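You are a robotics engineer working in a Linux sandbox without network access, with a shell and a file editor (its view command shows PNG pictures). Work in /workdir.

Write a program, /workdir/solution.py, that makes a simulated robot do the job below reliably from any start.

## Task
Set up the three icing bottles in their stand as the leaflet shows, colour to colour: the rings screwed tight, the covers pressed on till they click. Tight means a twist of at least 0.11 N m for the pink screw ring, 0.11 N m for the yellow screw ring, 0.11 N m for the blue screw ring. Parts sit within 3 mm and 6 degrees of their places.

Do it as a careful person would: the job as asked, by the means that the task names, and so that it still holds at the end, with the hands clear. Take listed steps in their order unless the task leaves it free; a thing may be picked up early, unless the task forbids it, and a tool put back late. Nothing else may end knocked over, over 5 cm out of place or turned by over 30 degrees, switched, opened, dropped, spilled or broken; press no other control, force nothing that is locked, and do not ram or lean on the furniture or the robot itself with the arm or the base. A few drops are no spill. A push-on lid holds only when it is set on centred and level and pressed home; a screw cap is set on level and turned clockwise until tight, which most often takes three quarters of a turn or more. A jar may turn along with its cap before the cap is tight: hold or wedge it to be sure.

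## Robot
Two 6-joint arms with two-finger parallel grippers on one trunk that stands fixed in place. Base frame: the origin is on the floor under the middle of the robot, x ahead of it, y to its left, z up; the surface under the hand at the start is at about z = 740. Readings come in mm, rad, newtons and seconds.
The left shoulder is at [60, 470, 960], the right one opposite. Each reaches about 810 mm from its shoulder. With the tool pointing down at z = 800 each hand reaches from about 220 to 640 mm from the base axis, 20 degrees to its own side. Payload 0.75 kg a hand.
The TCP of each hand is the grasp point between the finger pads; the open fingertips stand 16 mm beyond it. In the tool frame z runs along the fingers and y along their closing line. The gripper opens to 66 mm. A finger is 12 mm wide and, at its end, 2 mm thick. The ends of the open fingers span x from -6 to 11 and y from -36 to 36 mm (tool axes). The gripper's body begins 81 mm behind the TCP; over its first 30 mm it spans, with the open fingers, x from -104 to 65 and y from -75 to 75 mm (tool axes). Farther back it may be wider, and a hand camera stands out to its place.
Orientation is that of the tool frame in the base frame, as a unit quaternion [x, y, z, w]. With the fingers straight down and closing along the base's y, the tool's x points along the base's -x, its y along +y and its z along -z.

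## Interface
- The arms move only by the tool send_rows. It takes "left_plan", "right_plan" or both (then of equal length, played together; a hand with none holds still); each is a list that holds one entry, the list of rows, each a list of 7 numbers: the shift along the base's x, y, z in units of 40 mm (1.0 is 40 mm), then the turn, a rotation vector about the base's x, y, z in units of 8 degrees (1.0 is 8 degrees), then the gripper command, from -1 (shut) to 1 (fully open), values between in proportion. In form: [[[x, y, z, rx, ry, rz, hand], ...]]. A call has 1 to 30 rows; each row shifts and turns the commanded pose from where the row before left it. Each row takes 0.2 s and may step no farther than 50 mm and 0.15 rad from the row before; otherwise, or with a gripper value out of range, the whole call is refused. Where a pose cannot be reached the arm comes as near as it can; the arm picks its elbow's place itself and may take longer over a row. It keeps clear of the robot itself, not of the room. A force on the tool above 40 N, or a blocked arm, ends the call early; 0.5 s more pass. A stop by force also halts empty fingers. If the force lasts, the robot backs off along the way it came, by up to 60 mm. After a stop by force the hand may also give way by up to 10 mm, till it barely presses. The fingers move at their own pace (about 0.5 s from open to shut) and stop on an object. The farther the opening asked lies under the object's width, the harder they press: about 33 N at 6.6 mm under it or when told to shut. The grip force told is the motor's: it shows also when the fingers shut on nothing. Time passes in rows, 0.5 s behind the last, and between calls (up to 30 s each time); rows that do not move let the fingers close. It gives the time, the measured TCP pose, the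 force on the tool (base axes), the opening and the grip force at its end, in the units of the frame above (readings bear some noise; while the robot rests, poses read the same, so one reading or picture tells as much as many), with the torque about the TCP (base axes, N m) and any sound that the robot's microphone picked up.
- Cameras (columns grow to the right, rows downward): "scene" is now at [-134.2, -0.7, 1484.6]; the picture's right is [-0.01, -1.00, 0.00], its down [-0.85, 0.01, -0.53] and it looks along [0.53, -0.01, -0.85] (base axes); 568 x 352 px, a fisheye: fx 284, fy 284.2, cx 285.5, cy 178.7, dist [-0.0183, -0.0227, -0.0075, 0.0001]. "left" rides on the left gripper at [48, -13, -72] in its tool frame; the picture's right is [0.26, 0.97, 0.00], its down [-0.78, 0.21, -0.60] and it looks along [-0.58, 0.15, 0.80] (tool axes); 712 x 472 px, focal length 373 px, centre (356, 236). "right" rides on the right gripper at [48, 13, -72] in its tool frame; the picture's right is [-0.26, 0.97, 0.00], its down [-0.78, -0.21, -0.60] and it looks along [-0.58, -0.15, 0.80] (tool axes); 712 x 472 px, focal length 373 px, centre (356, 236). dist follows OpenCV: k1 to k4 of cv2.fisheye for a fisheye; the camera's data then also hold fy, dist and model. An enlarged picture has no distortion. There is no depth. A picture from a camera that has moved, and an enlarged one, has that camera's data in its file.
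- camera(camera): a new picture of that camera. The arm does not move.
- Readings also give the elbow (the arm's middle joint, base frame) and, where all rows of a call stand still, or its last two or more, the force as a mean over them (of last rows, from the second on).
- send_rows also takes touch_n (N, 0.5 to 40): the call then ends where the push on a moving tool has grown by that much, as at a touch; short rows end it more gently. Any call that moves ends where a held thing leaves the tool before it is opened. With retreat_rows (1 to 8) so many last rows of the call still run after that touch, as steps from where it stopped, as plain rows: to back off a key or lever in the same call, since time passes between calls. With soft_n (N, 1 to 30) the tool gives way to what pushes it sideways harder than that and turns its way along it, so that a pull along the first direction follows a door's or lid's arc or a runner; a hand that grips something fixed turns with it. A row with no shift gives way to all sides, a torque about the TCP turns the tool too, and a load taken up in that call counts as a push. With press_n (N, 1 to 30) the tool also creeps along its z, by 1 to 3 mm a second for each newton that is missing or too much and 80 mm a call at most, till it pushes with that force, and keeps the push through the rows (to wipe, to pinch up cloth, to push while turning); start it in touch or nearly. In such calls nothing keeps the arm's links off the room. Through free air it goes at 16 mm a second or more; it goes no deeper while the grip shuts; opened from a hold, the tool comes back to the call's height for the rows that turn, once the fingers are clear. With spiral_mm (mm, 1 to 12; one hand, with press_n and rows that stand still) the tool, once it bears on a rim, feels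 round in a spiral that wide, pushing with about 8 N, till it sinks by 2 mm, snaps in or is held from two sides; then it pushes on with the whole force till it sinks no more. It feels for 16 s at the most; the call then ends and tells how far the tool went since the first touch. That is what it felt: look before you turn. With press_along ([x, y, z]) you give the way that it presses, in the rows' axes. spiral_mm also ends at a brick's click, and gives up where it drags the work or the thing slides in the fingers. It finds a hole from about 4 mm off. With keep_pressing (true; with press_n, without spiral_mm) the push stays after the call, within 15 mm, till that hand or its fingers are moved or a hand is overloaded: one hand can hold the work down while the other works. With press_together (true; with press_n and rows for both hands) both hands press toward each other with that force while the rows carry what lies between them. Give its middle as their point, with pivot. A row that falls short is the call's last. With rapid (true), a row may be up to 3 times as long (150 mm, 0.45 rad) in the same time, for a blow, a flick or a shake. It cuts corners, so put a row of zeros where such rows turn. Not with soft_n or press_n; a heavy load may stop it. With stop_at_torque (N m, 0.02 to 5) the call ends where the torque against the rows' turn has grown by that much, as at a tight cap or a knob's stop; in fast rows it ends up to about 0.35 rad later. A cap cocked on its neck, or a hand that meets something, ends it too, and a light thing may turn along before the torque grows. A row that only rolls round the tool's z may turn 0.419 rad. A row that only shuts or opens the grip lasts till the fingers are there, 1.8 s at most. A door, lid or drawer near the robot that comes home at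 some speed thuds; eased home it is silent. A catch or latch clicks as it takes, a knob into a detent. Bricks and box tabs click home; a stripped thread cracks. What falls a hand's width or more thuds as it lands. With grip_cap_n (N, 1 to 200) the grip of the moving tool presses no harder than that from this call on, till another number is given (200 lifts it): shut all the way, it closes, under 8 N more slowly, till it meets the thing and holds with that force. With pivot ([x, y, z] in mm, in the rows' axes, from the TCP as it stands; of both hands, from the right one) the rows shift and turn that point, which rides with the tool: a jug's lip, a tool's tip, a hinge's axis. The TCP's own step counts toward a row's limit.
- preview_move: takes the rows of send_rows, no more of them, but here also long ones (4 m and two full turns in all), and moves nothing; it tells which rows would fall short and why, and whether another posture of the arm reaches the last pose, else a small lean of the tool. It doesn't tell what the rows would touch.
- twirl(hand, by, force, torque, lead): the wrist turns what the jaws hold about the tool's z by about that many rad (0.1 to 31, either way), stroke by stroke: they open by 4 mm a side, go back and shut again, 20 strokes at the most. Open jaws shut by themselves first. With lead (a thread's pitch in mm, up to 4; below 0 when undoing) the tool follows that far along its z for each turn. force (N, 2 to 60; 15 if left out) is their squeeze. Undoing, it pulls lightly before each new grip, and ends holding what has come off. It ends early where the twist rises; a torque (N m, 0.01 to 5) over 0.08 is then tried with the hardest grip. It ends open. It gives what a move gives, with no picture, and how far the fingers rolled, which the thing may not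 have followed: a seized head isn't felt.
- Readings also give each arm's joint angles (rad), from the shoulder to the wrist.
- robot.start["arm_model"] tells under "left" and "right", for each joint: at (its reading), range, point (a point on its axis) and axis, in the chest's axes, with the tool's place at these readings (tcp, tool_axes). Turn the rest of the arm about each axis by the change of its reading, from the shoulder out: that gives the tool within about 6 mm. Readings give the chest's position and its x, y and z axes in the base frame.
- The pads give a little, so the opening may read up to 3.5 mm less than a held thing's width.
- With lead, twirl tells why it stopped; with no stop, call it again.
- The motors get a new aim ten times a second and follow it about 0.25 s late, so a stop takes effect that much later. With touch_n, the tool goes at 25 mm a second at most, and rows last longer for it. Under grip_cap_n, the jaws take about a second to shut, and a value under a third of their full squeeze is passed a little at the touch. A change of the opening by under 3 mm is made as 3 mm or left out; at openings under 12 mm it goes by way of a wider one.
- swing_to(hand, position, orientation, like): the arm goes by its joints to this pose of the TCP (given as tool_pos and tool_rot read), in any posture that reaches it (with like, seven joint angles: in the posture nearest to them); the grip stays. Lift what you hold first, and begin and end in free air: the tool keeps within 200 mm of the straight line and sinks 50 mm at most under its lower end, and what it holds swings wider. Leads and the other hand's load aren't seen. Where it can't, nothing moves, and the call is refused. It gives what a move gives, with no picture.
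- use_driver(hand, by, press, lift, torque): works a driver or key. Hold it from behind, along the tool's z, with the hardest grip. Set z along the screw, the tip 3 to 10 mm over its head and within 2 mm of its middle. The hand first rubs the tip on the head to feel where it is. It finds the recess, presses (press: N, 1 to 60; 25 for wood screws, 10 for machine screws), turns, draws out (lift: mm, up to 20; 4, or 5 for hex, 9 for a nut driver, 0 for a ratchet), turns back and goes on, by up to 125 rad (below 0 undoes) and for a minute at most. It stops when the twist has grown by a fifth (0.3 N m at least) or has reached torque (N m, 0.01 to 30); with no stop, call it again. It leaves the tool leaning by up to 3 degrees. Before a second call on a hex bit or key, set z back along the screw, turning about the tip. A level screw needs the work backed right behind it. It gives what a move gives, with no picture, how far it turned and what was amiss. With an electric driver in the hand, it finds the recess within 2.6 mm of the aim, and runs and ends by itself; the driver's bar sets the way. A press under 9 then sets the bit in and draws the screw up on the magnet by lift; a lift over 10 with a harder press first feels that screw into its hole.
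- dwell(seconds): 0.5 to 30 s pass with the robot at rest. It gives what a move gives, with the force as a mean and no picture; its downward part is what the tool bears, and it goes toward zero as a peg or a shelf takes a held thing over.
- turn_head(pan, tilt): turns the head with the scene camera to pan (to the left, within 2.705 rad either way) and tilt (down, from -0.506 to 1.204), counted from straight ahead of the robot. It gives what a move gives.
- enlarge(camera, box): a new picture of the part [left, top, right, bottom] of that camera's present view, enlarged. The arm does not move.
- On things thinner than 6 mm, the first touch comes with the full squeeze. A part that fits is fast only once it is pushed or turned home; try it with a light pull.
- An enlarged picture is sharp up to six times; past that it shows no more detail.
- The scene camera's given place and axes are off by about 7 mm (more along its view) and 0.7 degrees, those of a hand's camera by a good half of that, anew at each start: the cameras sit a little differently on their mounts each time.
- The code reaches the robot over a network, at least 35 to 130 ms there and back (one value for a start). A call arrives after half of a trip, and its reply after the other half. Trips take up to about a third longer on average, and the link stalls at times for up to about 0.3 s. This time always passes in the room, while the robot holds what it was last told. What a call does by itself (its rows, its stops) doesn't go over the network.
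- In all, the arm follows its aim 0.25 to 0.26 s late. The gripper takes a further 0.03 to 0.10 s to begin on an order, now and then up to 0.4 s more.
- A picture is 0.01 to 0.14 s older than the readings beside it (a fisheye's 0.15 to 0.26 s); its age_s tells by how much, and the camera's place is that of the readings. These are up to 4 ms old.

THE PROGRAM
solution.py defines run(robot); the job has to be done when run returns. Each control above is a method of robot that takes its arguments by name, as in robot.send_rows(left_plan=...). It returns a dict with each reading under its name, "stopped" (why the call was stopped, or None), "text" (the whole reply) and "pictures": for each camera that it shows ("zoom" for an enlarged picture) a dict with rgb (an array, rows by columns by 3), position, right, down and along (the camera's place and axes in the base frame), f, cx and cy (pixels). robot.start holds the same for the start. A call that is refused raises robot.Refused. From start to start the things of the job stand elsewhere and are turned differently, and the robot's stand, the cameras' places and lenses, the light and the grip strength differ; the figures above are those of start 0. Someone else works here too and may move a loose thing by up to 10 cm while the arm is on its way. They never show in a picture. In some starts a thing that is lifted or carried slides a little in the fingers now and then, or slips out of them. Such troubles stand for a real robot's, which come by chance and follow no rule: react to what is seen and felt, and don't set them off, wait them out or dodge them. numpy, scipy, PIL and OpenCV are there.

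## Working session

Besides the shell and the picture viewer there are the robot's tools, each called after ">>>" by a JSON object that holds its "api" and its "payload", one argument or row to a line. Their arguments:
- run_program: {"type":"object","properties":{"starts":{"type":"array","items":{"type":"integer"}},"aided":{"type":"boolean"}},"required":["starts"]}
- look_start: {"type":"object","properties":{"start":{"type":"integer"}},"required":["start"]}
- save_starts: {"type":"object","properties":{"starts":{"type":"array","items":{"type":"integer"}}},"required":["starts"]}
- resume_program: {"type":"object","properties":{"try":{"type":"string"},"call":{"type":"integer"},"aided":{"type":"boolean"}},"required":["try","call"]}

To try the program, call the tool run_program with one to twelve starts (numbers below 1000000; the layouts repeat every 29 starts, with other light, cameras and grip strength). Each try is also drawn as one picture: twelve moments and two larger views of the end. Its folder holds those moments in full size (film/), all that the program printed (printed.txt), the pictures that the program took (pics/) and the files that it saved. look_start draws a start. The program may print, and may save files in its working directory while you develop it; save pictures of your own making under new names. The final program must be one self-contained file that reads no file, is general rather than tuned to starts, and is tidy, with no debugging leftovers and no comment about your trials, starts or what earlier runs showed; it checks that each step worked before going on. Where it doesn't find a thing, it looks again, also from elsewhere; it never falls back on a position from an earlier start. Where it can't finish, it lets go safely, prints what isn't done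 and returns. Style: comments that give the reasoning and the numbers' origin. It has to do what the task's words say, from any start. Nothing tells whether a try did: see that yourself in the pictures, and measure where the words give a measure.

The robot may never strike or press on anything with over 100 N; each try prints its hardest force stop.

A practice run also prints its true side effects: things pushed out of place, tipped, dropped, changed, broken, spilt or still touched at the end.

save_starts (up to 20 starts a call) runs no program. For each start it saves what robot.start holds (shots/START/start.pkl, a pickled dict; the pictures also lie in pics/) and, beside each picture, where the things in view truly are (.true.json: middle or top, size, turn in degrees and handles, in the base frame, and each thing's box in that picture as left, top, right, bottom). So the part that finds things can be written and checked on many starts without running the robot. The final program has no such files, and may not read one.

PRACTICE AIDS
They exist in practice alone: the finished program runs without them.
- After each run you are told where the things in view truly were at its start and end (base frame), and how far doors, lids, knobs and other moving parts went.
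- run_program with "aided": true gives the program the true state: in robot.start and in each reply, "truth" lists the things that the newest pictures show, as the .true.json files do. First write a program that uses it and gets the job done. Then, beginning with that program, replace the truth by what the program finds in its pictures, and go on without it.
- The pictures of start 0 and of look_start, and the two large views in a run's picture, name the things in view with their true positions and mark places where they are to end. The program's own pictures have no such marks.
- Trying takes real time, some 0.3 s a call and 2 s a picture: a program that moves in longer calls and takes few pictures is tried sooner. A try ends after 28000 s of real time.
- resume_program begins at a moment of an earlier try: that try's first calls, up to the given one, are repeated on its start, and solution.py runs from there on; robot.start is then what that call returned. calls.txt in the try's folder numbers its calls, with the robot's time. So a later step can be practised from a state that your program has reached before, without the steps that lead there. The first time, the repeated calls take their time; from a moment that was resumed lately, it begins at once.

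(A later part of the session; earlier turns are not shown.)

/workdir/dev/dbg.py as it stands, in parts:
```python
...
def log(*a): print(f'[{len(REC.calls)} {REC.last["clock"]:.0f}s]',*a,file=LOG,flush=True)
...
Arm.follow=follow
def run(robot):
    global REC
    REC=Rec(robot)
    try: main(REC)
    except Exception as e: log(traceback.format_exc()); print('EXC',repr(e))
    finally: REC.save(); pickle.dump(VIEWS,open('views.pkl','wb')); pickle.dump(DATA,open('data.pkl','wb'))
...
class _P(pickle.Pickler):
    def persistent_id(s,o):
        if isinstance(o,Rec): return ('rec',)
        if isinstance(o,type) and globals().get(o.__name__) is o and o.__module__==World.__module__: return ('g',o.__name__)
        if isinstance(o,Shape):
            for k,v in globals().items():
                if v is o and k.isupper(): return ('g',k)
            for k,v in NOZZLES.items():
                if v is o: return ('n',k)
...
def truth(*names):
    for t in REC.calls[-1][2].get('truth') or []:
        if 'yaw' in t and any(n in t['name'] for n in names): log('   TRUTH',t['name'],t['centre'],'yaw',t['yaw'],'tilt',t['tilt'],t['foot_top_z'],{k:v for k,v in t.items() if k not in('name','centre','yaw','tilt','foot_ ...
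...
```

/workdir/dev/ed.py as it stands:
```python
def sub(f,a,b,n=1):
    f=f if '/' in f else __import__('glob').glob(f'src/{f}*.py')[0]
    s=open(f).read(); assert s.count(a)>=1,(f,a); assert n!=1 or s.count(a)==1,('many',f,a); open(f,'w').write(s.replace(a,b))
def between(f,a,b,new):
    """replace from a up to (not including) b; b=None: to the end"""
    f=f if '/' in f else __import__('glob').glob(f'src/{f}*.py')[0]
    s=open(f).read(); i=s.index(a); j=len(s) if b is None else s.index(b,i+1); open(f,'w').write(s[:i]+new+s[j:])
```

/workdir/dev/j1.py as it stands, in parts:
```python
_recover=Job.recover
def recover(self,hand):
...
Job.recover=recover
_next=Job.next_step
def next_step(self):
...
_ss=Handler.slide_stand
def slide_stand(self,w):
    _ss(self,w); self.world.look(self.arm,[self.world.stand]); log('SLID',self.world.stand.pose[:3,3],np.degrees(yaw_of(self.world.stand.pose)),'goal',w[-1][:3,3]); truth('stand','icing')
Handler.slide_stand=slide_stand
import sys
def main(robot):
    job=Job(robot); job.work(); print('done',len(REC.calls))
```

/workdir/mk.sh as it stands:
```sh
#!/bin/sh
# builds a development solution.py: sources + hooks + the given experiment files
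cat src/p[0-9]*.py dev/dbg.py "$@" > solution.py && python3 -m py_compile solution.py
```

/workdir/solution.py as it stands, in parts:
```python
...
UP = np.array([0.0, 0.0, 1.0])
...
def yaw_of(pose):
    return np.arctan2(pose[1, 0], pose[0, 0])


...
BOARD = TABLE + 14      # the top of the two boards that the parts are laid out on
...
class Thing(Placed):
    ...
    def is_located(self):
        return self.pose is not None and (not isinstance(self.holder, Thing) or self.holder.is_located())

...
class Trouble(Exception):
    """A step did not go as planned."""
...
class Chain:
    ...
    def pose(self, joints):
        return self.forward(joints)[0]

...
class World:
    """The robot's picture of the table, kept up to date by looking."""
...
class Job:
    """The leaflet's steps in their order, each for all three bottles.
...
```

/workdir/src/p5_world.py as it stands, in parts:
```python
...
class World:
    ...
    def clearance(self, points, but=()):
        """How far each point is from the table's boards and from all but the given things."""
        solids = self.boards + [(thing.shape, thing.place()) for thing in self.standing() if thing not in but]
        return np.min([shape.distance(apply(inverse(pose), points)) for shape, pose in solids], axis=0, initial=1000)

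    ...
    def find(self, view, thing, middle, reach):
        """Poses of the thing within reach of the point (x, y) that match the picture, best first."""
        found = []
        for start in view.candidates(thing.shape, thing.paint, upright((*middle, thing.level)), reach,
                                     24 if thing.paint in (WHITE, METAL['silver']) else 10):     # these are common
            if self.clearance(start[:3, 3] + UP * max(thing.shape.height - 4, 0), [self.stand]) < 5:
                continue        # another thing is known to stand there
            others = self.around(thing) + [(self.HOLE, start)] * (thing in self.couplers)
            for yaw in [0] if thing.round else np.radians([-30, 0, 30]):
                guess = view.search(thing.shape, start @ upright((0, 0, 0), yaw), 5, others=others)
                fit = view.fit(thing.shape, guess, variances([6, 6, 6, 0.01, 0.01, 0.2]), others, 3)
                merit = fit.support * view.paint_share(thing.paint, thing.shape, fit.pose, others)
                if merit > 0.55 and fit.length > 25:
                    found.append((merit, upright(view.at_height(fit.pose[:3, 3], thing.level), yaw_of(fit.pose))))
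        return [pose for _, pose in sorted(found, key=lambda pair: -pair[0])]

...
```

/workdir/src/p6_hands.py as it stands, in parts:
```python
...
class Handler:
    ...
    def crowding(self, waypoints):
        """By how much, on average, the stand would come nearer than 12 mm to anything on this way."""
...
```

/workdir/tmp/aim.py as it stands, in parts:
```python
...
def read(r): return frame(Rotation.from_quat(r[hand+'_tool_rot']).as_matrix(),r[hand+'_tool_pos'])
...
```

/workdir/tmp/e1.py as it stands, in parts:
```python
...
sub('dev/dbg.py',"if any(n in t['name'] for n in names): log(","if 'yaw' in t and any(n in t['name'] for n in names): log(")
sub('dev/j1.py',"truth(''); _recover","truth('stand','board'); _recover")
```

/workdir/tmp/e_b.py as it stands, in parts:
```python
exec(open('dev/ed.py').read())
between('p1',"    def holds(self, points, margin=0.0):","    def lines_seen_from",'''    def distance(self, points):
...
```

```bash
cd /workdir && python3 - <<'E'
exec(open('dev/ed.py').read())
sub('p5',"self.clearance(start[:3, 3] + UP * max(thing.shape.height - 4, 0), [self.stand]) < 5","self.clearance(np.r_[start[:2, 3], BOARD + 10], [self.stand]) < 5")
between('dev/j1.py',"_recover=Job.recover","_next=Job.next_step",'''_ti=Trouble.__init__
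def ti(self,*a):
    _ti(self,*a); log('TROUBLE',a); print('T:',len(REC.calls),*a); truth('stand','board')
Trouble.__init__=ti
_sv=World.survey
def survey(self):
    r=_sv(self); miss=[t.name for t in self.things if not t.is_located()]; log('SURVEY',r,'missing',miss,[(p[:2,3].round(),round(np.degrees(yaw_of(p)))) for s,p in self.boards])
    if miss: print('missing',len(REC.calls),miss)
    return r
World.survey=survey
_prep=Job.prepare
def prepare(self):
    r=_prep(self)
    if not r: print('prepared again',len(REC.calls))
    return r
Job.prepare=prepare
''')
between('dev/j1.py',"def slide_stand(self,w):","Handler.slide_stand=",'''def slide_stand(self,w):
    log('ROUTE',[p[:2,3] for p in w],self.crowding(w)); _ss(self,w); log('SLID',self.world.stand.pose[:3,3],np.degrees(yaw_of(self.world.stand.pose)),'goal',w[-1][:3,3]); truth('stand','icing')
''')
between('dev/j1.py',"def main(robot):",None,'''def main(robot):
    run0(robot); print(len(REC.calls))
''')
sub('dev/dbg.py',"def run(robot):","run0=run\ndef run(robot):")
sub('dev/dbg.py',"""        if isinstance(o,Shape):""","""        if isinstance(o,Shape) and not any(o is b[0] for b in getattr(s,'boards',())):""")
E
grep -n "Fit\b\|surprise" src/*.py | head; ./mk.sh dev/j1.py && wc -l solution.py
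```

```text
src/p2_view.py:37:class Fit:
src/p2_view.py:216:                return Fit(pose, 0.0, 0.0, np.zeros((6, 6)))
src/p2_view.py:229:        return Fit(pose, support, lengths.sum(), information)
src/p5_world.py:69:        fit.surprise = miss @ self.belief.weight(links, information) @ miss
src/p5_world.py:70:        if fit.surprise > 30:
1950 solution.py
```

>>> {"api": "run_program", "payload": {
  "starts": [11,12,13,14,15,16,17,18,19,20,21,22],
  "aided": true
}}

```text
start 11: the program ran to its end; ended at 1497 s after 893 calls; force stops 0; side effects: none; picture: runs/031_start11/film.png
truly, at the start (base frame, mm): bottle stand middle [536.0, 99.0, 760.0], turned -94.0 degrees; pink icing bottle middle [626.0, 424.0, 795.0], turned -93.0 degrees; silver nozzle middle [473.0, -243.0, 771.0], turned -90.0 degrees; yellow icing bottle middle [622.0, 354.0, 795.0], turned -93.0 degrees; gold nozzle middle [473.0, -103.0, 771.0], turned -90.0 degrees; blue icing bottle middle [630.0, 494.0, 795.0], turned -93.0 degrees; black nozzle middle [473.0, -173.0, 771.0], turned -90.0 degrees; pink screw ring middle [548.0, -103.0, 767.0], turned 90.0 degrees; pink nozzle cover middle [623.0, -173.0, 772.0], turned 90.0 degrees; yellow screw ring middle [548.0, -173.0, 767.0], turned 90.0 degrees; yellow nozzle cover middle [623.0, -243.0, 772.0], turned 90.0 degrees; blue screw ring middle [548.0, -243.0, 767.0], turned 90.0 degrees; blue nozzle cover middle [623.0, -103.0, 772.0], turned 90.0 degrees; nozzle board middle [548.0, -173.0, 747.0], turned -90.0 degrees
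truly, at the end (base frame, mm): bottle stand middle [538.0, 92.0, 760.0], turned -94.0 degrees; pink icing bottle middle [544.0, 172.0, 795.0], turned -94.0 degrees; yellow icing bottle middle [538.0, 92.0, 795.0], turned -95.0 degrees; blue icing bottle middle [531.0, 13.0, 795.0], turned 176.0 degrees; pink screw ring middle [544.0, 172.0, 838.0], turned 103.0 degrees; pink nozzle cover middle [544.0, 172.0, 862.0], turned 112.0 degrees; yellow screw ring middle [538.0, 92.0, 838.0], turned 88.0 degrees; yellow nozzle cover middle [538.0, 92.0, 862.0], turned 114.0 degrees; blue screw ring middle [531.0, 13.0, 838.0], turned 100.0 degrees; blue nozzle cover middle [531.0, 13.0, 862.0], turned 62.0 degrees; bottle board middle [571.0, 427.0, 747.0], turned -93.0 degrees; red tea towel middle [567.0, 646.0, 763.0], its own corners [[450.0, 716.0, 775.0], [475.0, 564.0, 793.0], [669.0, 574.0, 779.0], [686.0, 711.0, 756.0]], 21% lying open; blue washing tub middle [568.0, 642.0, 772.0], turned -90.0 degrees; teal t-shirt middle [629.0, -505.0, 775.0], its own corners (two of the hem, then the upper outer ends) [[710.0, -509.0, 742.0], [634.0, -528.0, 741.0], [613.0, -406.0, 741.0], [690.0, -578.0, 743.0]], the middle of its top edge [537.0, -452.0, 742.0], 17% lying open
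All three bottles are set up.
893

start 12: the program ran to its end; ended at 1471 s after 874 calls; force stops 0; side effects: none; picture: runs/031_start12/film.png
truly, at the start (base frame, mm): bottle stand middle [543.0, 166.0, 760.0], turned -105.0 degrees; pink icing bottle middle [617.0, 429.0, 795.0], turned -91.0 degrees; silver nozzle middle [473.0, -243.0, 771.0], turned -90.0 degrees; yellow icing bottle middle [616.0, 359.0, 795.0], turned -91.0 degrees; gold nozzle middle [473.0, -103.0, 771.0], turned -90.0 degrees; blue icing bottle middle [619.0, 499.0, 795.0], turned -91.0 degrees; black nozzle middle [473.0, -173.0, 771.0], turned -90.0 degrees; pink screw ring middle [548.0, -103.0, 767.0], turned 90.0 degrees; pink nozzle cover middle [623.0, -173.0, 772.0], turned 90.0 degrees; yellow screw ring middle [548.0, -173.0, 767.0], turned 90.0 degrees; yellow nozzle cover middle [623.0, -243.0, 772.0], turned 90.0 degrees; blue screw ring middle [548.0, -243.0, 767.0], turned 90.0 degrees; blue nozzle cover middle [623.0, -103.0, 772.0], turned 90.0 degrees; nozzle board middle [548.0, -173.0, 747.0], turned -90.0 degrees
truly, at the end (base frame, mm): bottle stand middle [543.0, 159.0, 760.0], turned -106.0 degrees; pink icing bottle middle [564.0, 235.0, 795.0], turned -106.0 degrees; yellow icing bottle middle [543.0, 159.0, 795.0], turned -105.0 degrees; blue icing bottle middle [521.0, 82.0, 795.0], turned 164.0 degrees; pink screw ring middle [564.0, 235.0, 838.0], turned 92.0 degrees; pink nozzle cover middle [564.0, 235.0, 862.0], turned 102.0 degrees; yellow screw ring middle [543.0, 159.0, 838.0], turned 91.0 degrees; yellow nozzle cover middle [543.0, 159.0, 862.0], turned 99.0 degrees; blue screw ring middle [521.0, 82.0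, 838.0], turned 89.0 degrees; blue nozzle cover middle [521.0, 82.0, 862.0], turned 51.0 degrees; bottle board middle [561.0, 430.0, 747.0], turned -91.0 degrees; red tea towel middle [567.0, 646.0, 763.0], its own corners [[450.0, 716.0, 775.0], [475.0, 564.0, 793.0], [669.0, 574.0, 779.0], [686.0, 711.0, 756.0]], 21% lying open; blue washing tub middle [568.0, 642.0, 772.0], turned -90.0 degrees; teal t-shirt middle [629.0, -505.0, 775.0], its own corners (two of the hem, then the upper outer ends) [[710.0, -509.0, 742.0], [634.0, -528.0, 741.0], [613.0, -406.0, 741.0], [690.0, -578.0, 743.0]], the middle of its top edge [537.0, -452.0, 742.0], 17% lying open
All three bottles are set up.
874

start 13: the program ran to its end; ended at 1497 s after 865 calls; force stops 0; side effects: none; picture: runs/031_start13/film.png
truly, at the start (base frame, mm): bottle stand middle [529.0, 116.0, 760.0], turned -77.0 degrees; pink icing bottle middle [624.0, 417.0, 795.0], turned -86.0 degrees; white coupler middle [505.0, 479.0, 759.0], turned -86.0 degrees; silver nozzle middle [473.0, -243.0, 771.0], turned -90.0 degrees; yellow icing bottle middle [629.0, 347.0, 795.0], turned -86.0 degrees; gold nozzle middle [473.0, -103.0, 771.0], turned -90.0 degrees; blue icing bottle middle [620.0, 487.0, 795.0], turned -86.0 degrees; black nozzle middle [473.0, -173.0, 771.0], turned -90.0 degrees; pink screw ring middle [548.0, -103.0, 767.0], turned 90.0 degrees; pink nozzle cover middle [623.0, -173.0, 772.0], turned 90.0 degrees; yellow screw ring middle [548.0, -173.0, 767.0], turned 90.0 degrees; yellow nozzle cover middle [623.0, -243.0, 772.0], turned 90.0 degrees; blue screw ring middle [548.0, -243.0, 767.0], turned 90.0 degrees; blue nozzle cover middle [623.0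, -103.0, 772.0], turned 90.0 degrees; nozzle board middle [548.0, -173.0, 747.0], turned -90.0 degrees; teal t-shirt middle [629.0, -505.0, 775.0], its own corners (two of the hem, then the upper outer ends) [[710.0, -510.0, 742.0], [634.0, -528.0, 741.0], [613.0, -407.0, 741.0], [690.0, -578.0, 743.0]], the middle of its top edge [537.0, -453.0, 742.0], 17% lying open
truly, at the end (base frame, mm): bottle stand middle [530.0, 109.0, 760.0], turned -78.0 degrees; pink icing bottle middle [513.0, 187.0, 795.0], turned -78.0 degrees; yellow icing bottle middle [530.0, 109.0, 795.0], turned -168.0 degrees; blue icing bottle middle [546.0, 31.0, 795.0], turned -168.0 degrees; pink screw ring middle [513.0, 187.0, 838.0], turned 119.0 degrees; pink nozzle cover middle [513.0, 187.0, 862.0], turned 130.0 degrees; yellow screw ring middle [530.0, 109.0, 838.0], turned 118.0 degrees; yellow nozzle cover middle [530.0, 109.0, 862.0], turned 129.0 degrees; blue screw ring middle [546.0, 31.0, 838.0], turned 116.0 degrees; blue nozzle cover middle [546.0, 31.0, 862.0], turned 79.0 degrees; bottle board middle [569.0, 414.0, 747.0], turned -86.0 degrees; red tea towel middle [567.0, 646.0, 763.0], its own corners [[450.0, 716.0, 775.0], [475.0, 564.0, 793.0], [669.0, 574.0, 779.0], [686.0, 711.0, 756.0]], 21% lying open; blue washing tub middle [568.0, 642.0, 772.0], turned -90.0 degrees; teal t-shirt middle [629.0, -505.0, 775.0], its own corners (two of the hem, then the upper outer ends) [[710.0, -510.0, 742.0], [634.0, -528.0, 741.0], [613.0, -407.0, 741.0], [690.0, -578.0, 743.0]], the middle of its top edge [537.0, -453.0, 742.0], 17% lying open
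All three bottles are set up.
865

start 14: the program ran to its end; ended at 1492 s after 894 calls; force stops 0; side effects: none; picture: runs/031_start14/film.png
truly, at the start (base frame, mm): bottle stand middle [539.0, 88.0, 760.0], turned -96.0 degrees; pink icing bottle middle [632.0, 419.0, 795.0], turned -85.0 degrees; white coupler middle [511.0, 479.0, 759.0], turned -85.0 degrees; silver nozzle middle [473.0, -243.0, 771.0], turned -90.0 degrees; yellow icing bottle middle [638.0, 350.0, 795.0], turned -85.0 degrees; gold nozzle middle [473.0, -103.0, 771.0], turned -90.0 degrees; blue icing bottle middle [626.0, 489.0, 795.0], turned -85.0 degrees; black nozzle middle [473.0, -173.0, 771.0], turned -90.0 degrees; pink screw ring middle [548.0, -103.0, 767.0], turned 90.0 degrees; pink nozzle cover middle [623.0, -173.0, 772.0], turned 90.0 degrees; yellow screw ring middle [548.0, -173.0, 767.0], turned 90.0 degrees; yellow nozzle cover middle [623.0, -243.0, 772.0], turned 90.0 degrees; blue screw ring middle [548.0, -243.0, 767.0], turned 90.0 degrees; blue nozzle cover middle [623.0, -103.0, 772.0], turned 90.0 degrees; nozzle board middle [548.0, -173.0, 747.0], turned -90.0 degrees
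truly, at the end (base frame, mm): bottle stand middle [541.0, 84.0, 760.0], turned -96.0 degrees; pink icing bottle middle [549.0, 163.0, 795.0], turned -96.0 degrees; yellow icing bottle middle [541.0, 84.0, 795.0], turned -96.0 degrees; blue icing bottle middle [531.0, 5.0, 795.0], turned 174.0 degrees; pink screw ring middle [549.0, 163.0, 838.0], turned 100.0 degrees; pink nozzle cover middle [549.0, 163.0, 862.0], turned 111.0 degrees; yellow screw ring middle [541.0, 84.0, 838.0], turned 99.0 degrees; yellow nozzle cover middle [541.0, 84.0, 862.0], turned 110.0 degrees; blue screw ring middle [531.0, 5.0, 838.0], turned 97.0 degrees; blue nozzle cover middle [531.0, 5.0, 862.0], turned 86.0 degrees; bottle board middle [577.0, 415.0, 747.0], turned -85.0 degrees; red tea towel middle [567.0, 646.0, 763.0], its own corners [[450.0, 716.0, 775.0], [475.0, 564.0, 793.0], [669.0, 574.0, 779.0], [686.0, 711.0, 756.0]], 21% lying open; blue washing tub middle [568.0, 642.0, 772.0], turned -90.0 degrees; teal t-shirt middle [629.0, -505.0, 775.0], its own corners (two of the hem, then the upper outer ends) [[710.0, -510.0, 742.0], [634.0, -528.0, 741.0], [613.0, -407.0, 741.0], [690.0, -578.0, 743.0]], the middle of its top edge [537.0, -453.0, 742.0], 17% lying open
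T: 776 the blue cover is not where it was
All three bottles are set up.
894

start 15: the program ran to its end; ended at 1605 s after 920 calls; force stops 0; side effects: none; picture: runs/031_start15/film.png
truly, at the start (base frame, mm): bottle stand middle [519.0, 92.0, 760.0], turned -109.0 degrees; pink icing bottle middle [647.0, 422.0, 795.0], turned -84.0 degrees; silver nozzle middle [473.0, -243.0, 771.0], turned -90.0 degrees; yellow icing bottle middle [654.0, 352.0, 795.0], turned -84.0 degrees; gold nozzle middle [473.0, -103.0, 771.0], turned -90.0 degrees; blue icing bottle middle [639.0, 491.0, 795.0], turned -84.0 degrees; white coupler middle [540.0, 340.0, 759.0], turned -84.0 degrees; black nozzle middle [473.0, -173.0, 771.0], turned -90.0 degrees; pink screw ring middle [548.0, -103.0, 767.0], turned 90.0 degrees; pink nozzle cover middle [623.0, -173.0, 772.0], turned 90.0 degrees; yellow screw ring middle [548.0, -173.0, 767.0], turned 90.0 degrees; yellow nozzle cover middle [623.0, -243.0, 772.0], turned 90.0 degrees; blue screw ring middle [548.0, -243.0, 767.0], turned 90.0 degrees; blue nozzle cover middle [623.0, -103.0, 772.0], turned 90.0 degrees; nozzle board middle [548.0, -173.0, 747.0], turned -90.0 degrees
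truly, at the end (base frame, mm): bottle stand middle [520.0, 88.0, 760.0], turned -109.0 degrees; pink icing bottle middle [546.0, 164.0, 795.0], turned -109.0 degrees; yellow icing bottle middle [520.0, 88.0, 795.0], turned -109.0 degrees; blue icing bottle middle [494.0, 13.0, 795.0], turned 161.0 degrees; pink screw ring middle [546.0, 164.0, 838.0], turned 88.0 degrees; pink nozzle cover middle [546.0, 164.0, 862.0], turned 98.0 degrees; yellow screw ring middle [520.0, 88.0, 838.0], turned 87.0 degrees; yellow nozzle cover middle [520.0, 88.0, 862.0], turned 98.0 degrees; blue screw ring middle [494.0, 13.0, 838.0], turned 85.0 degrees; blue nozzle cover middle [494.0, 13.0, 862.0], turned 48.0 degrees; red tea towel middle [567.0, 646.0, 763.0], its own corners [[450.0, 716.0, 775.0], [475.0, 564.0, 793.0], [669.0, 574.0, 779.0], [686.0, 711.0, 756.0]], 21% lying open; blue washing tub middle [568.0, 642.0, 772.0], turned -90.0 degrees; teal t-shirt middle [629.0, -505.0, 775.0], its own corners (two of the hem, then the upper outer ends) [[710.0, -510.0, 742.0], [634.0, -528.0, 741.0], [613.0, -407.0, 741.0], [690.0, -578.0, 743.0]], the middle of its top edge [537.0, -453.0, 742.0], 17% lying open; bottle board middle [592.0, 416.0, 747.0], turned -84.0 degrees
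All three bottles are set up.
920

start 16: the program ran to its end; ended at 1592 s after 932 calls; force stops 0; side effects: none; picture: runs/031_start16/film.png
truly, at the start (base frame, mm): bottle stand middle [527.0, 130.0, 760.0], turned -86.0 degrees; pink icing bottle middle [633.0, 420.0, 795.0], turned -83.0 degrees; silver nozzle middle [473.0, -243.0, 771.0], turned -90.0 degrees; yellow icing bottle middle [641.0, 350.0, 795.0], turned -83.0 degrees; gold nozzle middle [473.0, -103.0, 771.0], turned -90.0 degrees; blue icing bottle middle [624.0, 489.0, 795.0], turned -83.0 degrees; black nozzle middle [473.0, -173.0, 771.0], turned -90.0 degrees; pink screw ring middle [548.0, -103.0, 767.0], turned 90.0 degrees; pink nozzle cover middle [623.0, -173.0, 772.0], turned 90.0 degrees; yellow screw ring middle [548.0, -173.0, 767.0], turned 90.0 degrees; yellow nozzle cover middle [623.0, -243.0, 772.0], turned 90.0 degrees; blue screw ring middle [548.0, -243.0, 767.0], turned 90.0 degrees; blue nozzle cover middle [623.0, -103.0, 772.0], turned 90.0 degrees; nozzle board middle [548.0, -173.0, 747.0], turned -90.0 degrees
truly, at the end (base frame, mm): bottle stand middle [528.0, 120.0, 760.0], turned -86.0 degrees; pink icing bottle middle [522.0, 200.0, 795.0], turned -86.0 degrees; yellow icing bottle middle [527.0, 120.0, 795.0], turned -86.0 degrees; blue icing bottle middle [532.0, 41.0, 795.0], turned -176.0 degrees; pink screw ring middle [522.0, 200.0, 838.0], turned 110.0 degrees; pink nozzle cover middle [522.0, 200.0, 862.0], turned 119.0 degrees; yellow screw ring middle [527.0, 120.0, 838.0], turned 110.0 degrees; yellow nozzle cover middle [527.0, 120.0, 862.0], turned 121.0 degrees; blue screw ring middle [532.0, 41.0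, 838.0], turned 108.0 degrees; blue nozzle cover middle [532.0, 41.0, 862.0], turned 70.0 degrees; red tea towel middle [567.0, 646.0, 763.0], its own corners [[450.0, 716.0, 775.0], [475.0, 564.0, 793.0], [669.0, 574.0, 779.0], [686.0, 711.0, 756.0]], 21% lying open; bottle board middle [578.0, 412.0, 747.0], turned -83.0 degrees; blue washing tub middle [568.0, 642.0, 772.0], turned -90.0 degrees; teal t-shirt middle [629.0, -505.0, 775.0], its own corners (two of the hem, then the upper outer ends) [[710.0, -510.0, 742.0], [634.0, -528.0, 741.0], [613.0, -407.0, 741.0], [690.0, -578.0, 743.0]], the middle of its top edge [537.0, -453.0, 742.0], 17% lying open
T: 351 the silver nozzle is not where it was
All three bottles are set up.
932

start 17: the program ran to its end; ended at 1600 s after 942 calls; force stops 0; side effects: none; picture: runs/031_start17/film.png
truly, at the start (base frame, mm): bottle stand middle [536.0, 107.0, 760.0], turned -87.0 degrees; pink icing bottle middle [606.0, 401.0, 795.0], turned -98.0 degrees; white coupler middle [501.0, 486.0, 759.0], turned -98.0 degrees; silver nozzle middle [473.0, -243.0, 771.0], turned -90.0 degrees; yellow icing bottle middle [596.0, 331.0, 795.0], turned -98.0 degrees; white coupler middle [492.0, 416.0, 759.0], turned -98.0 degrees; gold nozzle middle [473.0, -103.0, 771.0], turned -90.0 degrees; blue icing bottle middle [615.0, 470.0, 795.0], turned -98.0 degrees; black nozzle middle [473.0, -173.0, 771.0], turned -90.0 degrees; pink screw ring middle [548.0, -103.0, 767.0], turned 90.0 degrees; pink nozzle cover middle [623.0, -173.0, 772.0], turned 90.0 degrees; yellow screw ring middle [548.0, -173.0, 767.0], turned 90.0 degrees; yellow nozzle cover middle [623.0, -243.0, 772.0], turned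 90.0 degrees; blue screw ring middle [548.0, -243.0, 767.0], turned 90.0 degrees; blue nozzle cover middle [623.0, -103.0, 772.0], turned 90.0 degrees; nozzle board middle [548.0, -173.0, 747.0], turned -90.0 degrees
truly, at the end (base frame, mm): bottle stand middle [538.0, 98.0, 760.0], turned -87.0 degrees; pink icing bottle middle [534.0, 177.0, 795.0], turned -87.0 degrees; yellow icing bottle middle [538.0, 98.0, 795.0], turned -87.0 degrees; blue icing bottle middle [541.0, 19.0, 795.0], turned -177.0 degrees; pink screw ring middle [534.0, 177.0, 838.0], turned 110.0 degrees; pink nozzle cover middle [534.0, 177.0, 862.0], turned 120.0 degrees; yellow screw ring middle [538.0, 98.0, 838.0], turned 111.0 degrees; yellow nozzle cover middle [538.0, 98.0, 862.0], turned 121.0 degrees; blue screw ring middle [541.0, 19.0, 838.0], turned 107.0 degrees; blue nozzle cover middle [541.0, 19.0, 862.0], turned 69.0 degrees; bottle board middle [551.0, 408.0, 747.0], turned -98.0 degrees; red tea towel middle [567.0, 646.0, 763.0], its own corners [[450.0, 716.0, 775.0], [475.0, 564.0, 793.0], [669.0, 574.0, 779.0], [686.0, 711.0, 756.0]], 21% lying open; blue washing tub middle [568.0, 642.0, 772.0], turned -90.0 degrees; teal t-shirt middle [629.0, -505.0, 775.0], its own corners (two of the hem, then the upper outer ends) [[710.0, -510.0, 742.0], [634.0, -528.0, 741.0], [613.0, -407.0, 741.0], [690.0, -578.0, 743.0]], the middle of its top edge [537.0, -453.0, 742.0], 17% lying open
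All three bottles are set up.
942

start 18: the program ran to its end; ended at 1579 s after 923 calls; force stops 0; side effects: none; picture: runs/031_start18/film.png
truly, at the start (base frame, mm): bottle stand middle [541.0, 130.0, 760.0], turned -91.0 degrees; pink icing bottle middle [636.0, 422.0, 795.0], turned -89.0 degrees; silver nozzle middle [473.0, -243.0, 771.0], turned -90.0 degrees; yellow icing bottle middle [637.0, 352.0, 795.0], turned -89.0 degrees; white coupler middle [521.0, 421.0, 759.0], turned -89.0 degrees; gold nozzle middle [473.0, -103.0, 771.0], turned -90.0 degrees; blue icing bottle middle [635.0, 492.0, 795.0], turned -89.0 degrees; black nozzle middle [473.0, -173.0, 771.0], turned -90.0 degrees; pink screw ring middle [548.0, -103.0, 767.0], turned 90.0 degrees; pink nozzle cover middle [623.0, -173.0, 772.0], turned 90.0 degrees; yellow screw ring middle [548.0, -173.0, 767.0], turned 90.0 degrees; yellow nozzle cover middle [623.0, -243.0, 772.0], turned 90.0 degrees; blue screw ring middle [548.0, -243.0, 767.0], turned 90.0 degrees; blue nozzle cover middle [623.0, -103.0, 772.0], turned 90.0 degrees; nozzle board middle [548.0, -173.0, 747.0], turned -90.0 degrees
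truly, at the end (base frame, mm): bottle stand middle [544.0, 122.0, 760.0], turned -91.0 degrees; pink icing bottle middle [545.0, 202.0, 795.0], turned -91.0 degrees; yellow icing bottle middle [544.0, 122.0, 795.0], turned -90.0 degrees; blue icing bottle middle [542.0, 42.0, 795.0], turned 179.0 degrees; pink screw ring middle [545.0, 202.0, 838.0], turned 106.0 degrees; pink nozzle cover middle [545.0, 202.0, 862.0], turned 117.0 degrees; yellow screw ring middle [544.0, 122.0, 838.0], turned 107.0 degrees; yellow nozzle cover middle [544.0, 122.0, 862.0], turned 116.0 degrees; blue screw ring middle [542.0, 42.0, 838.0], turned 103.0 degrees; blue nozzle cover middle [542.0, 42.0, 862.0], turned 120.0 degrees; red tea towel middle [567.0, 646.0, 763.0], its own corners [[450.0, 716.0, 775.0], [475.0, 564.0, 793.0], [669.0, 574.0, 779.0], [686.0, 711.0, 756.0]], 21% lying open; bottle board middle [580.0, 422.0, 747.0], turned -89.0 degrees; blue washing tub middle [568.0, 642.0, 772.0], turned -90.0 degrees; teal t-shirt middle [629.0, -505.0, 775.0], its own corners (two of the hem, then the upper outer ends) [[710.0, -510.0, 742.0], [634.0, -528.0, 741.0], [613.0, -407.0, 741.0], [690.0, -578.0, 743.0]], the middle of its top edge [537.0, -453.0, 742.0], 17% lying open
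T: 795 the blue cover is not where it was
All three bottles are set up.
923

start 19: the program ran to its end; ended at 1544 s after 942 calls; force stops 0; side effects: none; picture: runs/031_start19/film.png
truly, at the start (base frame, mm): bottle stand middle [544.0, 136.0, 760.0], turned -101.0 degrees; pink icing bottle middle [625.0, 418.0, 795.0], turned -94.0 degrees; silver nozzle middle [473.0, -243.0, 771.0], turned -90.0 degrees; yellow icing bottle middle [621.0, 348.0, 795.0], turned -94.0 degrees; gold nozzle middle [473.0, -103.0, 771.0], turned -90.0 degrees; blue icing bottle middle [630.0, 488.0, 795.0], turned -94.0 degrees; black nozzle middle [473.0, -173.0, 771.0], turned -90.0 degrees; pink screw ring middle [548.0, -103.0, 767.0], turned 90.0 degrees; pink nozzle cover middle [623.0, -173.0, 772.0], turned 90.0 degrees; yellow screw ring middle [548.0, -173.0, 767.0], turned 90.0 degrees; yellow nozzle cover middle [623.0, -243.0, 772.0], turned 90.0 degrees; blue screw ring middle [548.0, -243.0, 767.0], turned 90.0 degrees; blue nozzle cover middle [623.0, -103.0, 772.0], turned 90.0 degrees; nozzle board middle [548.0, -173.0, 747.0], turned -90.0 degrees; teal t-shirt middle [629.0, -505.0, 775.0], its own corners (two of the hem, then the upper outer ends) [[710.0, -510.0, 742.0], [634.0, -528.0, 741.0], [613.0, -407.0, 741.0], [690.0, -578.0, 743.0]], the middle of its top edge [537.0, -453.0, 742.0], 17% lying open
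truly, at the end (base frame, mm): bottle stand middle [543.0, 128.0, 760.0], turned -101.0 degrees; pink icing bottle middle [559.0, 206.0, 795.0], turned -101.0 degrees; yellow icing bottle middle [544.0, 128.0, 795.0], turned -102.0 degrees; blue icing bottle middle [527.0, 50.0, 795.0], turned 169.0 degrees; pink screw ring middle [559.0, 206.0, 838.0], turned 96.0 degrees; pink nozzle cover middle [559.0, 206.0, 862.0], turned 104.0 degrees; yellow screw ring middle [544.0, 128.0, 838.0], turned 95.0 degrees; yellow nozzle cover middle [544.0, 128.0, 862.0], turned 106.0 degrees; blue screw ring middle [527.0, 50.0, 838.0], turned 93.0 degrees; blue nozzle cover middle [527.0, 50.0, 862.0], turned 41.0 degrees; bottle board middle [571.0, 421.0, 747.0], turned -94.0 degrees; red tea towel middle [567.0, 646.0, 763.0], its own corners [[450.0, 716.0, 775.0], [475.0, 564.0, 793.0], [669.0, 574.0, 779.0], [686.0, 711.0, 756.0]], 21% lying open; blue washing tub middle [568.0, 642.0, 772.0], turned -90.0 degrees; teal t-shirt middle [629.0, -505.0, 775.0], its own corners (two of the hem, then the upper outer ends) [[710.0, -510.0, 742.0], [634.0, -528.0, 741.0], [613.0, -407.0, 741.0], [690.0, -578.0, 743.0]], the middle of its top edge [537.0, -453.0, 742.0], 17% lying open
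T: 400 the black nozzle is not where it was
T: 799 the blue ring is not where it was
T: 813 the blue ring is not where it was
All three bottles are set up.
942

start 20: the program ran to its end; ended at 1442 s after 858 calls; force stops 0; side effects: none; picture: runs/031_start20/film.png
truly, at the start (base frame, mm): bottle stand middle [531.0, 157.0, 760.0], turned -100.0 degrees; pink icing bottle middle [621.0, 421.0, 795.0], turned -90.0 degrees; silver nozzle middle [473.0, -243.0, 771.0], turned -90.0 degrees; yellow icing bottle middle [621.0, 351.0, 795.0], turned -90.0 degrees; gold nozzle middle [473.0, -103.0, 771.0], turned -90.0 degrees; blue icing bottle middle [621.0, 491.0, 795.0], turned -90.0 degrees; black nozzle middle [473.0, -173.0, 771.0], turned -90.0 degrees; pink screw ring middle [548.0, -103.0, 767.0], turned 90.0 degrees; pink nozzle cover middle [623.0, -173.0, 772.0], turned 90.0 degrees; yellow screw ring middle [548.0, -173.0, 767.0], turned 90.0 degrees; yellow nozzle cover middle [623.0, -243.0, 772.0], turned 90.0 degrees; blue screw ring middle [548.0, -243.0, 767.0], turned 90.0 degrees; blue nozzle cover middle [623.0, -103.0, 772.0], turned 90.0 degrees; nozzle board middle [548.0, -173.0, 747.0], turned -90.0 degrees
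truly, at the end (base frame, mm): bottle stand middle [538.0, 151.0, 760.0], turned -101.0 degrees; pink icing bottle middle [552.0, 230.0, 795.0], turned -101.0 degrees; yellow icing bottle middle [538.0, 151.0, 795.0], turned -101.0 degrees; blue icing bottle middle [522.0, 73.0, 795.0], turned 169.0 degrees; pink screw ring middle [552.0, 230.0, 838.0], turned 98.0 degrees; pink nozzle cover middle [552.0, 230.0, 862.0], turned 108.0 degrees; yellow screw ring middle [538.0, 151.0, 838.0], turned 97.0 degrees; yellow nozzle cover middle [538.0, 151.0, 862.0], turned 107.0 degrees; blue screw ring middle [522.0, 73.0, 838.0], turned 98.0 degrees; blue nozzle cover middle [522.0, 73.0, 862.0], turned 57.0 degrees; bottle board middle [567.0, 421.0, 747.0], turned -90.0 degrees; red tea towel middle [567.0, 646.0, 763.0], its own corners [[450.0, 716.0, 775.0], [475.0, 564.0, 793.0], [669.0, 574.0, 779.0], [686.0, 711.0, 756.0]], 21% lying open; blue washing tub middle [568.0, 642.0, 772.0], turned -90.0 degrees; teal t-shirt middle [629.0, -505.0, 775.0], its own corners (two of the hem, then the upper outer ends) [[710.0, -509.0, 742.0], [634.0, -528.0, 741.0], [613.0, -406.0, 741.0], [690.0, -578.0, 743.0]], the middle of its top edge [537.0, -452.0, 742.0], 17% lying open
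All three bottles are set up.
858

start 21: the program ran to its end; ended at 1455 s after 893 calls; force stops 0; side effects: none; picture: runs/031_start21/film.png
truly, at the start (base frame, mm): bottle stand middle [505.0, 128.0, 760.0], turned -74.0 degrees; pink icing bottle middle [622.0, 420.0, 795.0], turned -83.0 degrees; silver nozzle middle [473.0, -243.0, 771.0], turned -90.0 degrees; yellow icing bottle middle [629.0, 351.0, 795.0], turned -83.0 degrees; gold nozzle middle [473.0, -103.0, 771.0], turned -90.0 degrees; blue icing bottle middle [614.0, 490.0, 795.0], turned -83.0 degrees; black nozzle middle [473.0, -173.0, 771.0], turned -90.0 degrees; pink screw ring middle [548.0, -103.0, 767.0], turned 90.0 degrees; pink nozzle cover middle [623.0, -173.0, 772.0], turned 90.0 degrees; yellow screw ring middle [548.0, -173.0, 767.0], turned 90.0 degrees; yellow nozzle cover middle [623.0, -243.0, 772.0], turned 90.0 degrees; blue screw ring middle [548.0, -243.0, 767.0], turned 90.0 degrees; blue nozzle cover middle [623.0, -103.0, 772.0], turned 90.0 degrees; nozzle board middle [548.0, -173.0, 747.0], turned -90.0 degrees; teal t-shirt middle [629.0, -505.0, 775.0], its own corners (two of the hem, then the upper outer ends) [[710.0, -510.0, 742.0], [634.0, -528.0, 741.0], [613.0, -407.0, 741.0], [690.0, -578.0, 743.0]], the middle of its top edge [537.0, -453.0, 742.0], 17% lying open
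truly, at the end (base frame, mm): bottle stand middle [508.0, 119.0, 760.0], turned -75.0 degrees; pink icing bottle middle [486.0, 196.0, 795.0], turned -75.0 degrees; yellow icing bottle middle [507.0, 119.0, 795.0], turned -165.0 degrees; blue icing bottle middle [528.0, 42.0, 795.0], turned -165.0 degrees; pink screw ring middle [486.0, 196.0, 838.0], turned 122.0 degrees; pink nozzle cover middle [486.0, 196.0, 862.0], turned 132.0 degrees; yellow screw ring middle [507.0, 119.0, 838.0], turned 122.0 degrees; yellow nozzle cover middle [507.0, 119.0, 862.0], turned 132.0 degrees; blue screw ring middle [528.0, 42.0, 838.0], turned 120.0 degrees; blue nozzle cover middle [528.0, 42.0, 862.0], turned 123.0 degrees; bottle board middle [567.0, 414.0, 747.0], turned -84.0 degrees; red tea towel middle [567.0, 646.0, 763.0], its own corners [[450.0, 716.0, 775.0], [475.0, 564.0, 793.0], [669.0, 574.0, 779.0], [686.0, 711.0, 756.0]], 21% lying open; blue washing tub middle [568.0, 642.0, 772.0], turned -90.0 degrees; teal t-shirt middle [629.0, -505.0, 775.0], its own corners (two of the hem, then the upper outer ends) [[710.0, -510.0, 742.0], [634.0, -528.0, 741.0], [613.0, -407.0, 741.0], [690.0, -578.0, 743.0]], the middle of its top edge [537.0, -453.0, 742.0], 17% lying open
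T: 772 the blue cover is not where it was
All three bottles are set up.
893

start 22: the program ran to its end; ended at 1654 s after 1015 calls; force stops 0; side effects: none; picture: runs/031_start22/film.png
truly, at the start (base frame, mm): bottle stand middle [528.0, 137.0, 760.0], turned -76.0 degrees; pink icing bottle middle [633.0, 404.0, 795.0], turned -96.0 degrees; silver nozzle middle [473.0, -243.0, 771.0], turned -90.0 degrees; yellow icing bottle middle [626.0, 335.0, 795.0], turned -96.0 degrees; gold nozzle middle [473.0, -103.0, 771.0], turned -90.0 degrees; blue icing bottle middle [640.0, 474.0, 795.0], turned -96.0 degrees; black nozzle middle [473.0, -173.0, 771.0], turned -90.0 degrees; pink screw ring middle [548.0, -103.0, 767.0], turned 90.0 degrees; pink nozzle cover middle [623.0, -173.0, 772.0], turned 90.0 degrees; yellow screw ring middle [548.0, -173.0, 767.0], turned 90.0 degrees; yellow nozzle cover middle [623.0, -243.0, 772.0], turned 90.0 degrees; blue screw ring middle [548.0, -243.0, 767.0], turned 90.0 degrees; blue nozzle cover middle [623.0, -103.0, 772.0], turned 90.0 degrees; nozzle board middle [548.0, -173.0, 747.0], turned -90.0 degrees
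truly, at the end (base frame, mm): bottle stand middle [532.0, 130.0, 760.0], turned -77.0 degrees; pink icing bottle middle [514.0, 207.0, 795.0], turned -77.0 degrees; yellow icing bottle middle [532.0, 129.0, 795.0], turned -167.0 degrees; blue icing bottle middle [550.0, 52.0, 795.0], turned -167.0 degrees; pink screw ring middle [514.0, 207.0, 838.0], turned 121.0 degrees; pink nozzle cover middle [514.0, 207.0, 862.0], turned 131.0 degrees; yellow screw ring middle [532.0, 129.0, 838.0], turned 120.0 degrees; yellow nozzle cover middle [532.0, 129.0, 862.0], turned 131.0 degrees; blue screw ring middle [550.0, 52.0, 838.0], turned 118.0 degrees; blue nozzle cover middle [550.0, 52.0, 862.0], turned 65.0 degrees; red tea towel middle [567.0, 646.0, 763.0], its own corners [[450.0, 716.0, 775.0], [475.0, 564.0, 793.0], [669.0, 574.0, 779.0], [686.0, 711.0, 756.0]], 21% lying open; bottle board middle [581.0, 410.0, 747.0], turned -96.0 degrees; blue washing tub middle [568.0, 642.0, 772.0], turned -90.0 degrees; teal t-shirt middle [629.0, -505.0, 775.0], its own corners (two of the hem, then the upper outer ends) [[710.0, -509.0, 742.0], [634.0, -528.0, 741.0], [613.0, -406.0, 741.0], [690.0, -578.0, 743.0]], the middle of its top edge [537.0, -452.0, 742.0], 17% lying open
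T: 870 the blue ring is not where it was
T: 884 the blue ring is not where it was
All three bottles are set up.
1015
```

```bash
cd /workdir && for s in 14 18 21; do echo == $s; grep -B7 -A1 "TROUBLE" runs/031_start$s/log.txt | grep -v "TRUTH" | cut -c1-170 | grep -v "look right"; done; for s in 19 22; do echo == $s; grep -n "TROUBLE\|STEP\|SURVEY" runs/031_start$s/log.txt | tail -16 | cut -c1-150; done
```

```text
== 14
[774 1313s] CHECKPOINT 774 blue cover clicked on
[775 1318s]  move r 16 at [ 591.7 -122.3  837.5] err [0.9 0.3 1.6] dq [  2  -2   2 -14  -6  12] sag [0 1 2 0 1 0]  op 50.0 
[776 1318s]    sight blue cover  NONE
[776 1318s]    sight blue cover  NONE
[776 1318s]    sight blue cover  NONE
[776 1318s]    sight blue cover  NONE
[776 1318s] TROUBLE ('the blue cover is not where it was',)
== 18
[793 1379s] CHECKPOINT 793 blue cover clicked on
[794 1384s]  move r 17 at [ 592.5 -121.3  836.5] err [-0.4  0.2  0.8] dq [ -1  -4   7   7  -7 -10] sag [ 0  2 -3  0  4  0]  op 49.9 
[795 1384s]    sight blue cover  NONE
[795 1384s]    sight blue cover  NONE
[795 1384s]    sight blue cover  NONE
[795 1384s]    sight blue cover  NONE
[795 1384s] TROUBLE ('the blue cover is not where it was',)
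== 21
[770 1273s] CHECKPOINT 770 blue cover clicked on
[771 1278s]  move r 17 at [ 595.9 -120.7  836.7] err [0.6 0.5 0.8] dq [ 0  0  0  0 -4  2] sag [ 0  1  0  0  1 -1]  op 50.0 
[772 1278s]    sight blue cover  NONE
[772 1278s]    sight blue cover  NONE
[772 1278s]    sight blue cover  NONE
[772 1278s]    sight blue cover  NONE
[772 1278s] TROUBLE ('the blue cover is not where it was',)
== 19
688:[400 625s] TROUBLE ('the black nozzle is not where it was',)
699:[412 632s] SURVEY True missing [] [(array([ 552., -172.]), 90), (array([570., 424.]), 87)]
758:[442 683s] STEP pink ring screwed tight
852:[514 830s] STEP yellow ring screwed tight
966:[597 992s] STEP blue ring screwed tight
1082:[684 1158s] STEP pink cover clicked on
1139:[730 1228s] STEP yellow cover clicked on
1207:[783 1306s] STEP blue cover clicked on
1224:[799 1335s] TROUBLE ('the blue ring is not where it was',)
1229:[811 1342s] SURVEY False missing [] [(array([ 551., -170.]), 1), (array([570., 424.]), 87)]
1233:[813 1348s] TROUBLE ('the blue ring is not where it was',)
1238:[825 1355s] SURVEY False missing [] [(array([ 552., -172.]), 90), (array([570., 424.]), 87)]
1295:[879 1446s] STEP stand handed back
1299:[890 1451s] SURVEY False missing [] [(array([ 552., -172.]), 90), (array([570., 424.]), 87)]
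1343:[908 1487s] STEP stand slid back to its place
1347:[920 1495s] SURVEY False missing [] [(array([ 551., -170.]), 1), (array([570., 425.]), 87)]
== 22
721:[407 623s] STEP gold nozzle on the yellow bottle
772:[436 672s] STEP black nozzle on the blue bottle
830:[465 719s] STEP pink ring screwed tight
933:[541 871s] STEP yellow ring screwed tight
1055:[635 1046s] STEP blue ring screwed tight
1182:[735 1230s] STEP pink cover clicked on
1257:[798 1324s] STEP yellow cover clicked on
1327:[853 1407s] STEP blue cover clicked on
1344:[870 1437s] TROUBLE ('the blue ring is not where it was',)
1349:[882 1444s] SURVEY False missing [] [(array([ 552., -168.]), 90), (array([578., 413.]), 85)]
1353:[884 1451s] TROUBLE ('the blue ring is not where it was',)
1358:[896 1458s] SURVEY False missing [] [(array([ 551., -169.]), 1), (array([578., 413.]), 85)]
1415:[951 1551s] STEP stand handed back
1419:[962 1556s] SURVEY False missing [] [(array([ 551., -169.]), 1), (array([578., 413.]), 85)]
1464:[980 1595s] STEP stand slid back to its place
1468:[992 1602s] SURVEY False missing [] [(array([ 552., -168.]), 90), (array([578., 413.]), 85)]
```

```bash
cd /workdir && cat tmp/o2.py; python3 tmp/o2.py 031_start14:776 031_start18:795 031_start19:799 031_start22:870 && sed -n 1218,1262p runs/031_start19/log.txt | cut -c1-170 | grep -v "TRUTH\|look right"
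```

```text
exec(open('dev/off.py').read())
# usage: o2.py run:call ... 
ims=[]; R={}
for a in sys.argv[1:]:
    r,n=a.split(':'); R.setdefault(r,Run(r)); im=R[r].overlay(int(n),1); cv2.putText(im,r,(80,18),0,.6,(255,255,255),2); ims.append(im)
tile(ims,2)
[796 1328s]  move r 4 at [ 622.8 -102.6  823.2] err [0.4 0.2 2.8] dq [ 0 -4 -2  0  3  2] sag [ 0  3  0 -1  2  1]  op 29.1 
[797 1328s]    sight blue cover HELD sup 0.98 len 149 chi 0.6 miss [-0.06  0.3   0.2 ] [0.56 0.42 0.08] -> [12.6   0.21 25.15]
[798 1335s]  move r 26 at [ 330.4 -242.9  932.3] err [ 0.2 -0.2 -0.6] dq [-1  2  0 -1  0  6] sag [ 0  2 -1  0  2 -1]  op 29.1 
[799 1335s]    sight blue cover HELD sup 0.98 len 151 chi 0.1 miss [-0.06  0.03 -0.07] [0.18 0.1  0.16] -> [12.66  0.22 25.18]
[799 1335s] TROUBLE ('the blue ring is not where it was',)
[801 1342s]  move r 22 at [ 320.8 -500.   981.1] err [0.8 0.  1. ] dq [ 0  0 -4  0  1 -6] sag [0 2 1 0 1 1]  op 29.1 
[811 1342s]    sight stand  sup 0.92 len 947 chi 7.7 miss [ 2.12 -0.88 -3.06] [-0.31 -0.2  -0.16] -> [ 334.46 -163.32  739.73]
[811 1342s] SURVEY False missing [] [(array([ 551., -170.]), 1), (array([570., 424.]), 87)]
[812 1348s]  move r 20 at [ 329.7 -244.   932.7] err [-0.8 -1.1 -0.1] dq [ 0 -3  4  1  1  2] sag [0 2 0 0 1 0]  op 29.1 
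[813 1348s]    sight blue cover HELD sup 0.98 len 151 chi 0.0 miss [-0.01  0.02 -0.06] [ 0.07 -0.01  0.3 ] -> [12.7   0.23 25.21]
[813 1348s] TROUBLE ('the blue ring is not where it was',)
[815 1355s]  move r 22 at [ 320.5 -499.7  979.6] err [ 0.5  0.3 -0.4] dq [ 1  1  1  0 -3 -4] sag [ 0  2 -1  0  2  1]  op 29.1 
[825 1355s]    sight stand  sup 0.90 len 1002 chi 6.9 miss [ 1.73 -0.65 -2.8 ] [-0.34 -0.18 -0.12] -> [ 334.58 -163.45  739.63]
[825 1355s] SURVEY False missing [] [(array([ 552., -172.]), 90), (array([570., 424.]), 87)]
[827 1364s]  move r 27 at [ 346.  -373.3  803.2] err [-0.   0.7  0.3] dq [  6   1   1 -10   6  17] sag [-2  1 -1  2  0 -2]  op 29.1 
[828 1367s]  move r 8 at [ 347.4 -374.   780.4] err [1.3 0.  0.5] dq [-4 -1 -4  5 -1 -4] sag [-1  1 -1  1  0 -1]  op 29.1 
[829 1370s]  feel 20 5 True moved [ -0.1  -0.5 -11.4] F [2.3, 0.7, 3.2] 
[830 1372s]  grip 32.75555555555556 -> 33.3 0.1 F [-0.5, 0.1, -0.3] at [ 346.93 -374.73  768.79]  
[831 1373s]  grip 43.75555555555556 -> 44.2 0.0 F [-1.4, 0.6, -0.6] at [ 346.48 -374.82  768.68]  
[833 1377s]  move r 9 at [ 321.  -364.   810.1] err [-0.4 -1.6 -1.5] dq [ 1  8  1 -4  6  6] sag [-1 -1 -1  2 -2 -2]  op 44.2 
[835 1385s]  move r 30 at [ 327.3 -384.5  823.2] err [0.4 0.  1.1] dq [-3 -5  1  5 -1 -3] sag [ 0  0 -1  0 -1 -1]  op 50.1 
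[836 1385s]    sight blue cover  sup 0.95 len 215 chi 0.4 miss [-0.05  1.32  0.66] [-0.   -0.13 -0.02] -> [ 350.83 -375.6   740.01]
[837 1389s]  move r 10 at [ 353.5 -374.6  786.7] err [-0.2  0.  -0.3] dq [ 1  0  2 -2 -3  1] sag [-1  0 -1  0  0 -1]  op 50.1 
[843 1396s]  home [-0.2  0.  17.7] -> [-0.9 -0.7  0.4] 6 calls
[844 1396s]    sight blue cover  sup 0.92 len 209 chi 2.0 miss [-0.49 -0.1   1.02] [-0.09 -0.04  2.12] -> [ 350.61 -375.67  740.08]
[845 1398s]  grip 0 -> 28.6 31.7 F [-1.2, -0.4, 0.4] at [ 352.85 -374.96  769.18]  
[846 1400s]  move r 5 at [ 352.2 -375.4  779.5] err [-0.7 -0.4 -1.7] dq [ 0  6 -1 -1  0  0] sag [ 0 -1 -1  0  0 -1]  op 28.6 
[847 1402s]  move r 4 at [ 351.5 -375.5  803.3] err [-0.7 -0.2 -1.2] dq [-1  2  3  2 -5 -7] sag [ 0 -2 -1  0  2 -1]  op 28.6 
[848 1402s]    sight blue cover HELD sup 0.92 len 123 chi 1.4 miss [-0.1   0.13  1.09] [0.24 0.3  0.12] -> [ 2.08  0.16 28.53]
[849 1407s]  move r 15 at [ 337.4 -241.7  934.1] err [ 0.9 -0.8  0.7] dq [-4 -4  2  1 -4 -3] sag [ 1 -1 -2  0  3 -1]  op 28.6 
[850 1407s]    sight blue cover HELD sup 0.87 len 123 chi 0.5 miss [-0.32 -0.13  0.49] [-0.    0.24  0.  ] -> [ 2.23  0.2  28.35]
[850 1407s]    sight blue ring  sup 0.91 len 158 chi 0.9 miss [-0.74  0.63  0.47] [ 0.25 -0.41 -0.48] -> [-0.09 -0.05 71.07]
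[850 1407s]    sight blue bottle  sup 0.99 len 88 chi 1.1 miss [-0.4  -0.02  0.59] [-0.01  0.07 -0.74] -> [79.72 -0.   14.26]
[850 1407s]    sight stand  sup 0.91 len 326 chi 5.3 miss [-0.22  0.74 -0.15] [0.24 0.33 0.51] -> [ 334.21 -163.09  739.65]
```

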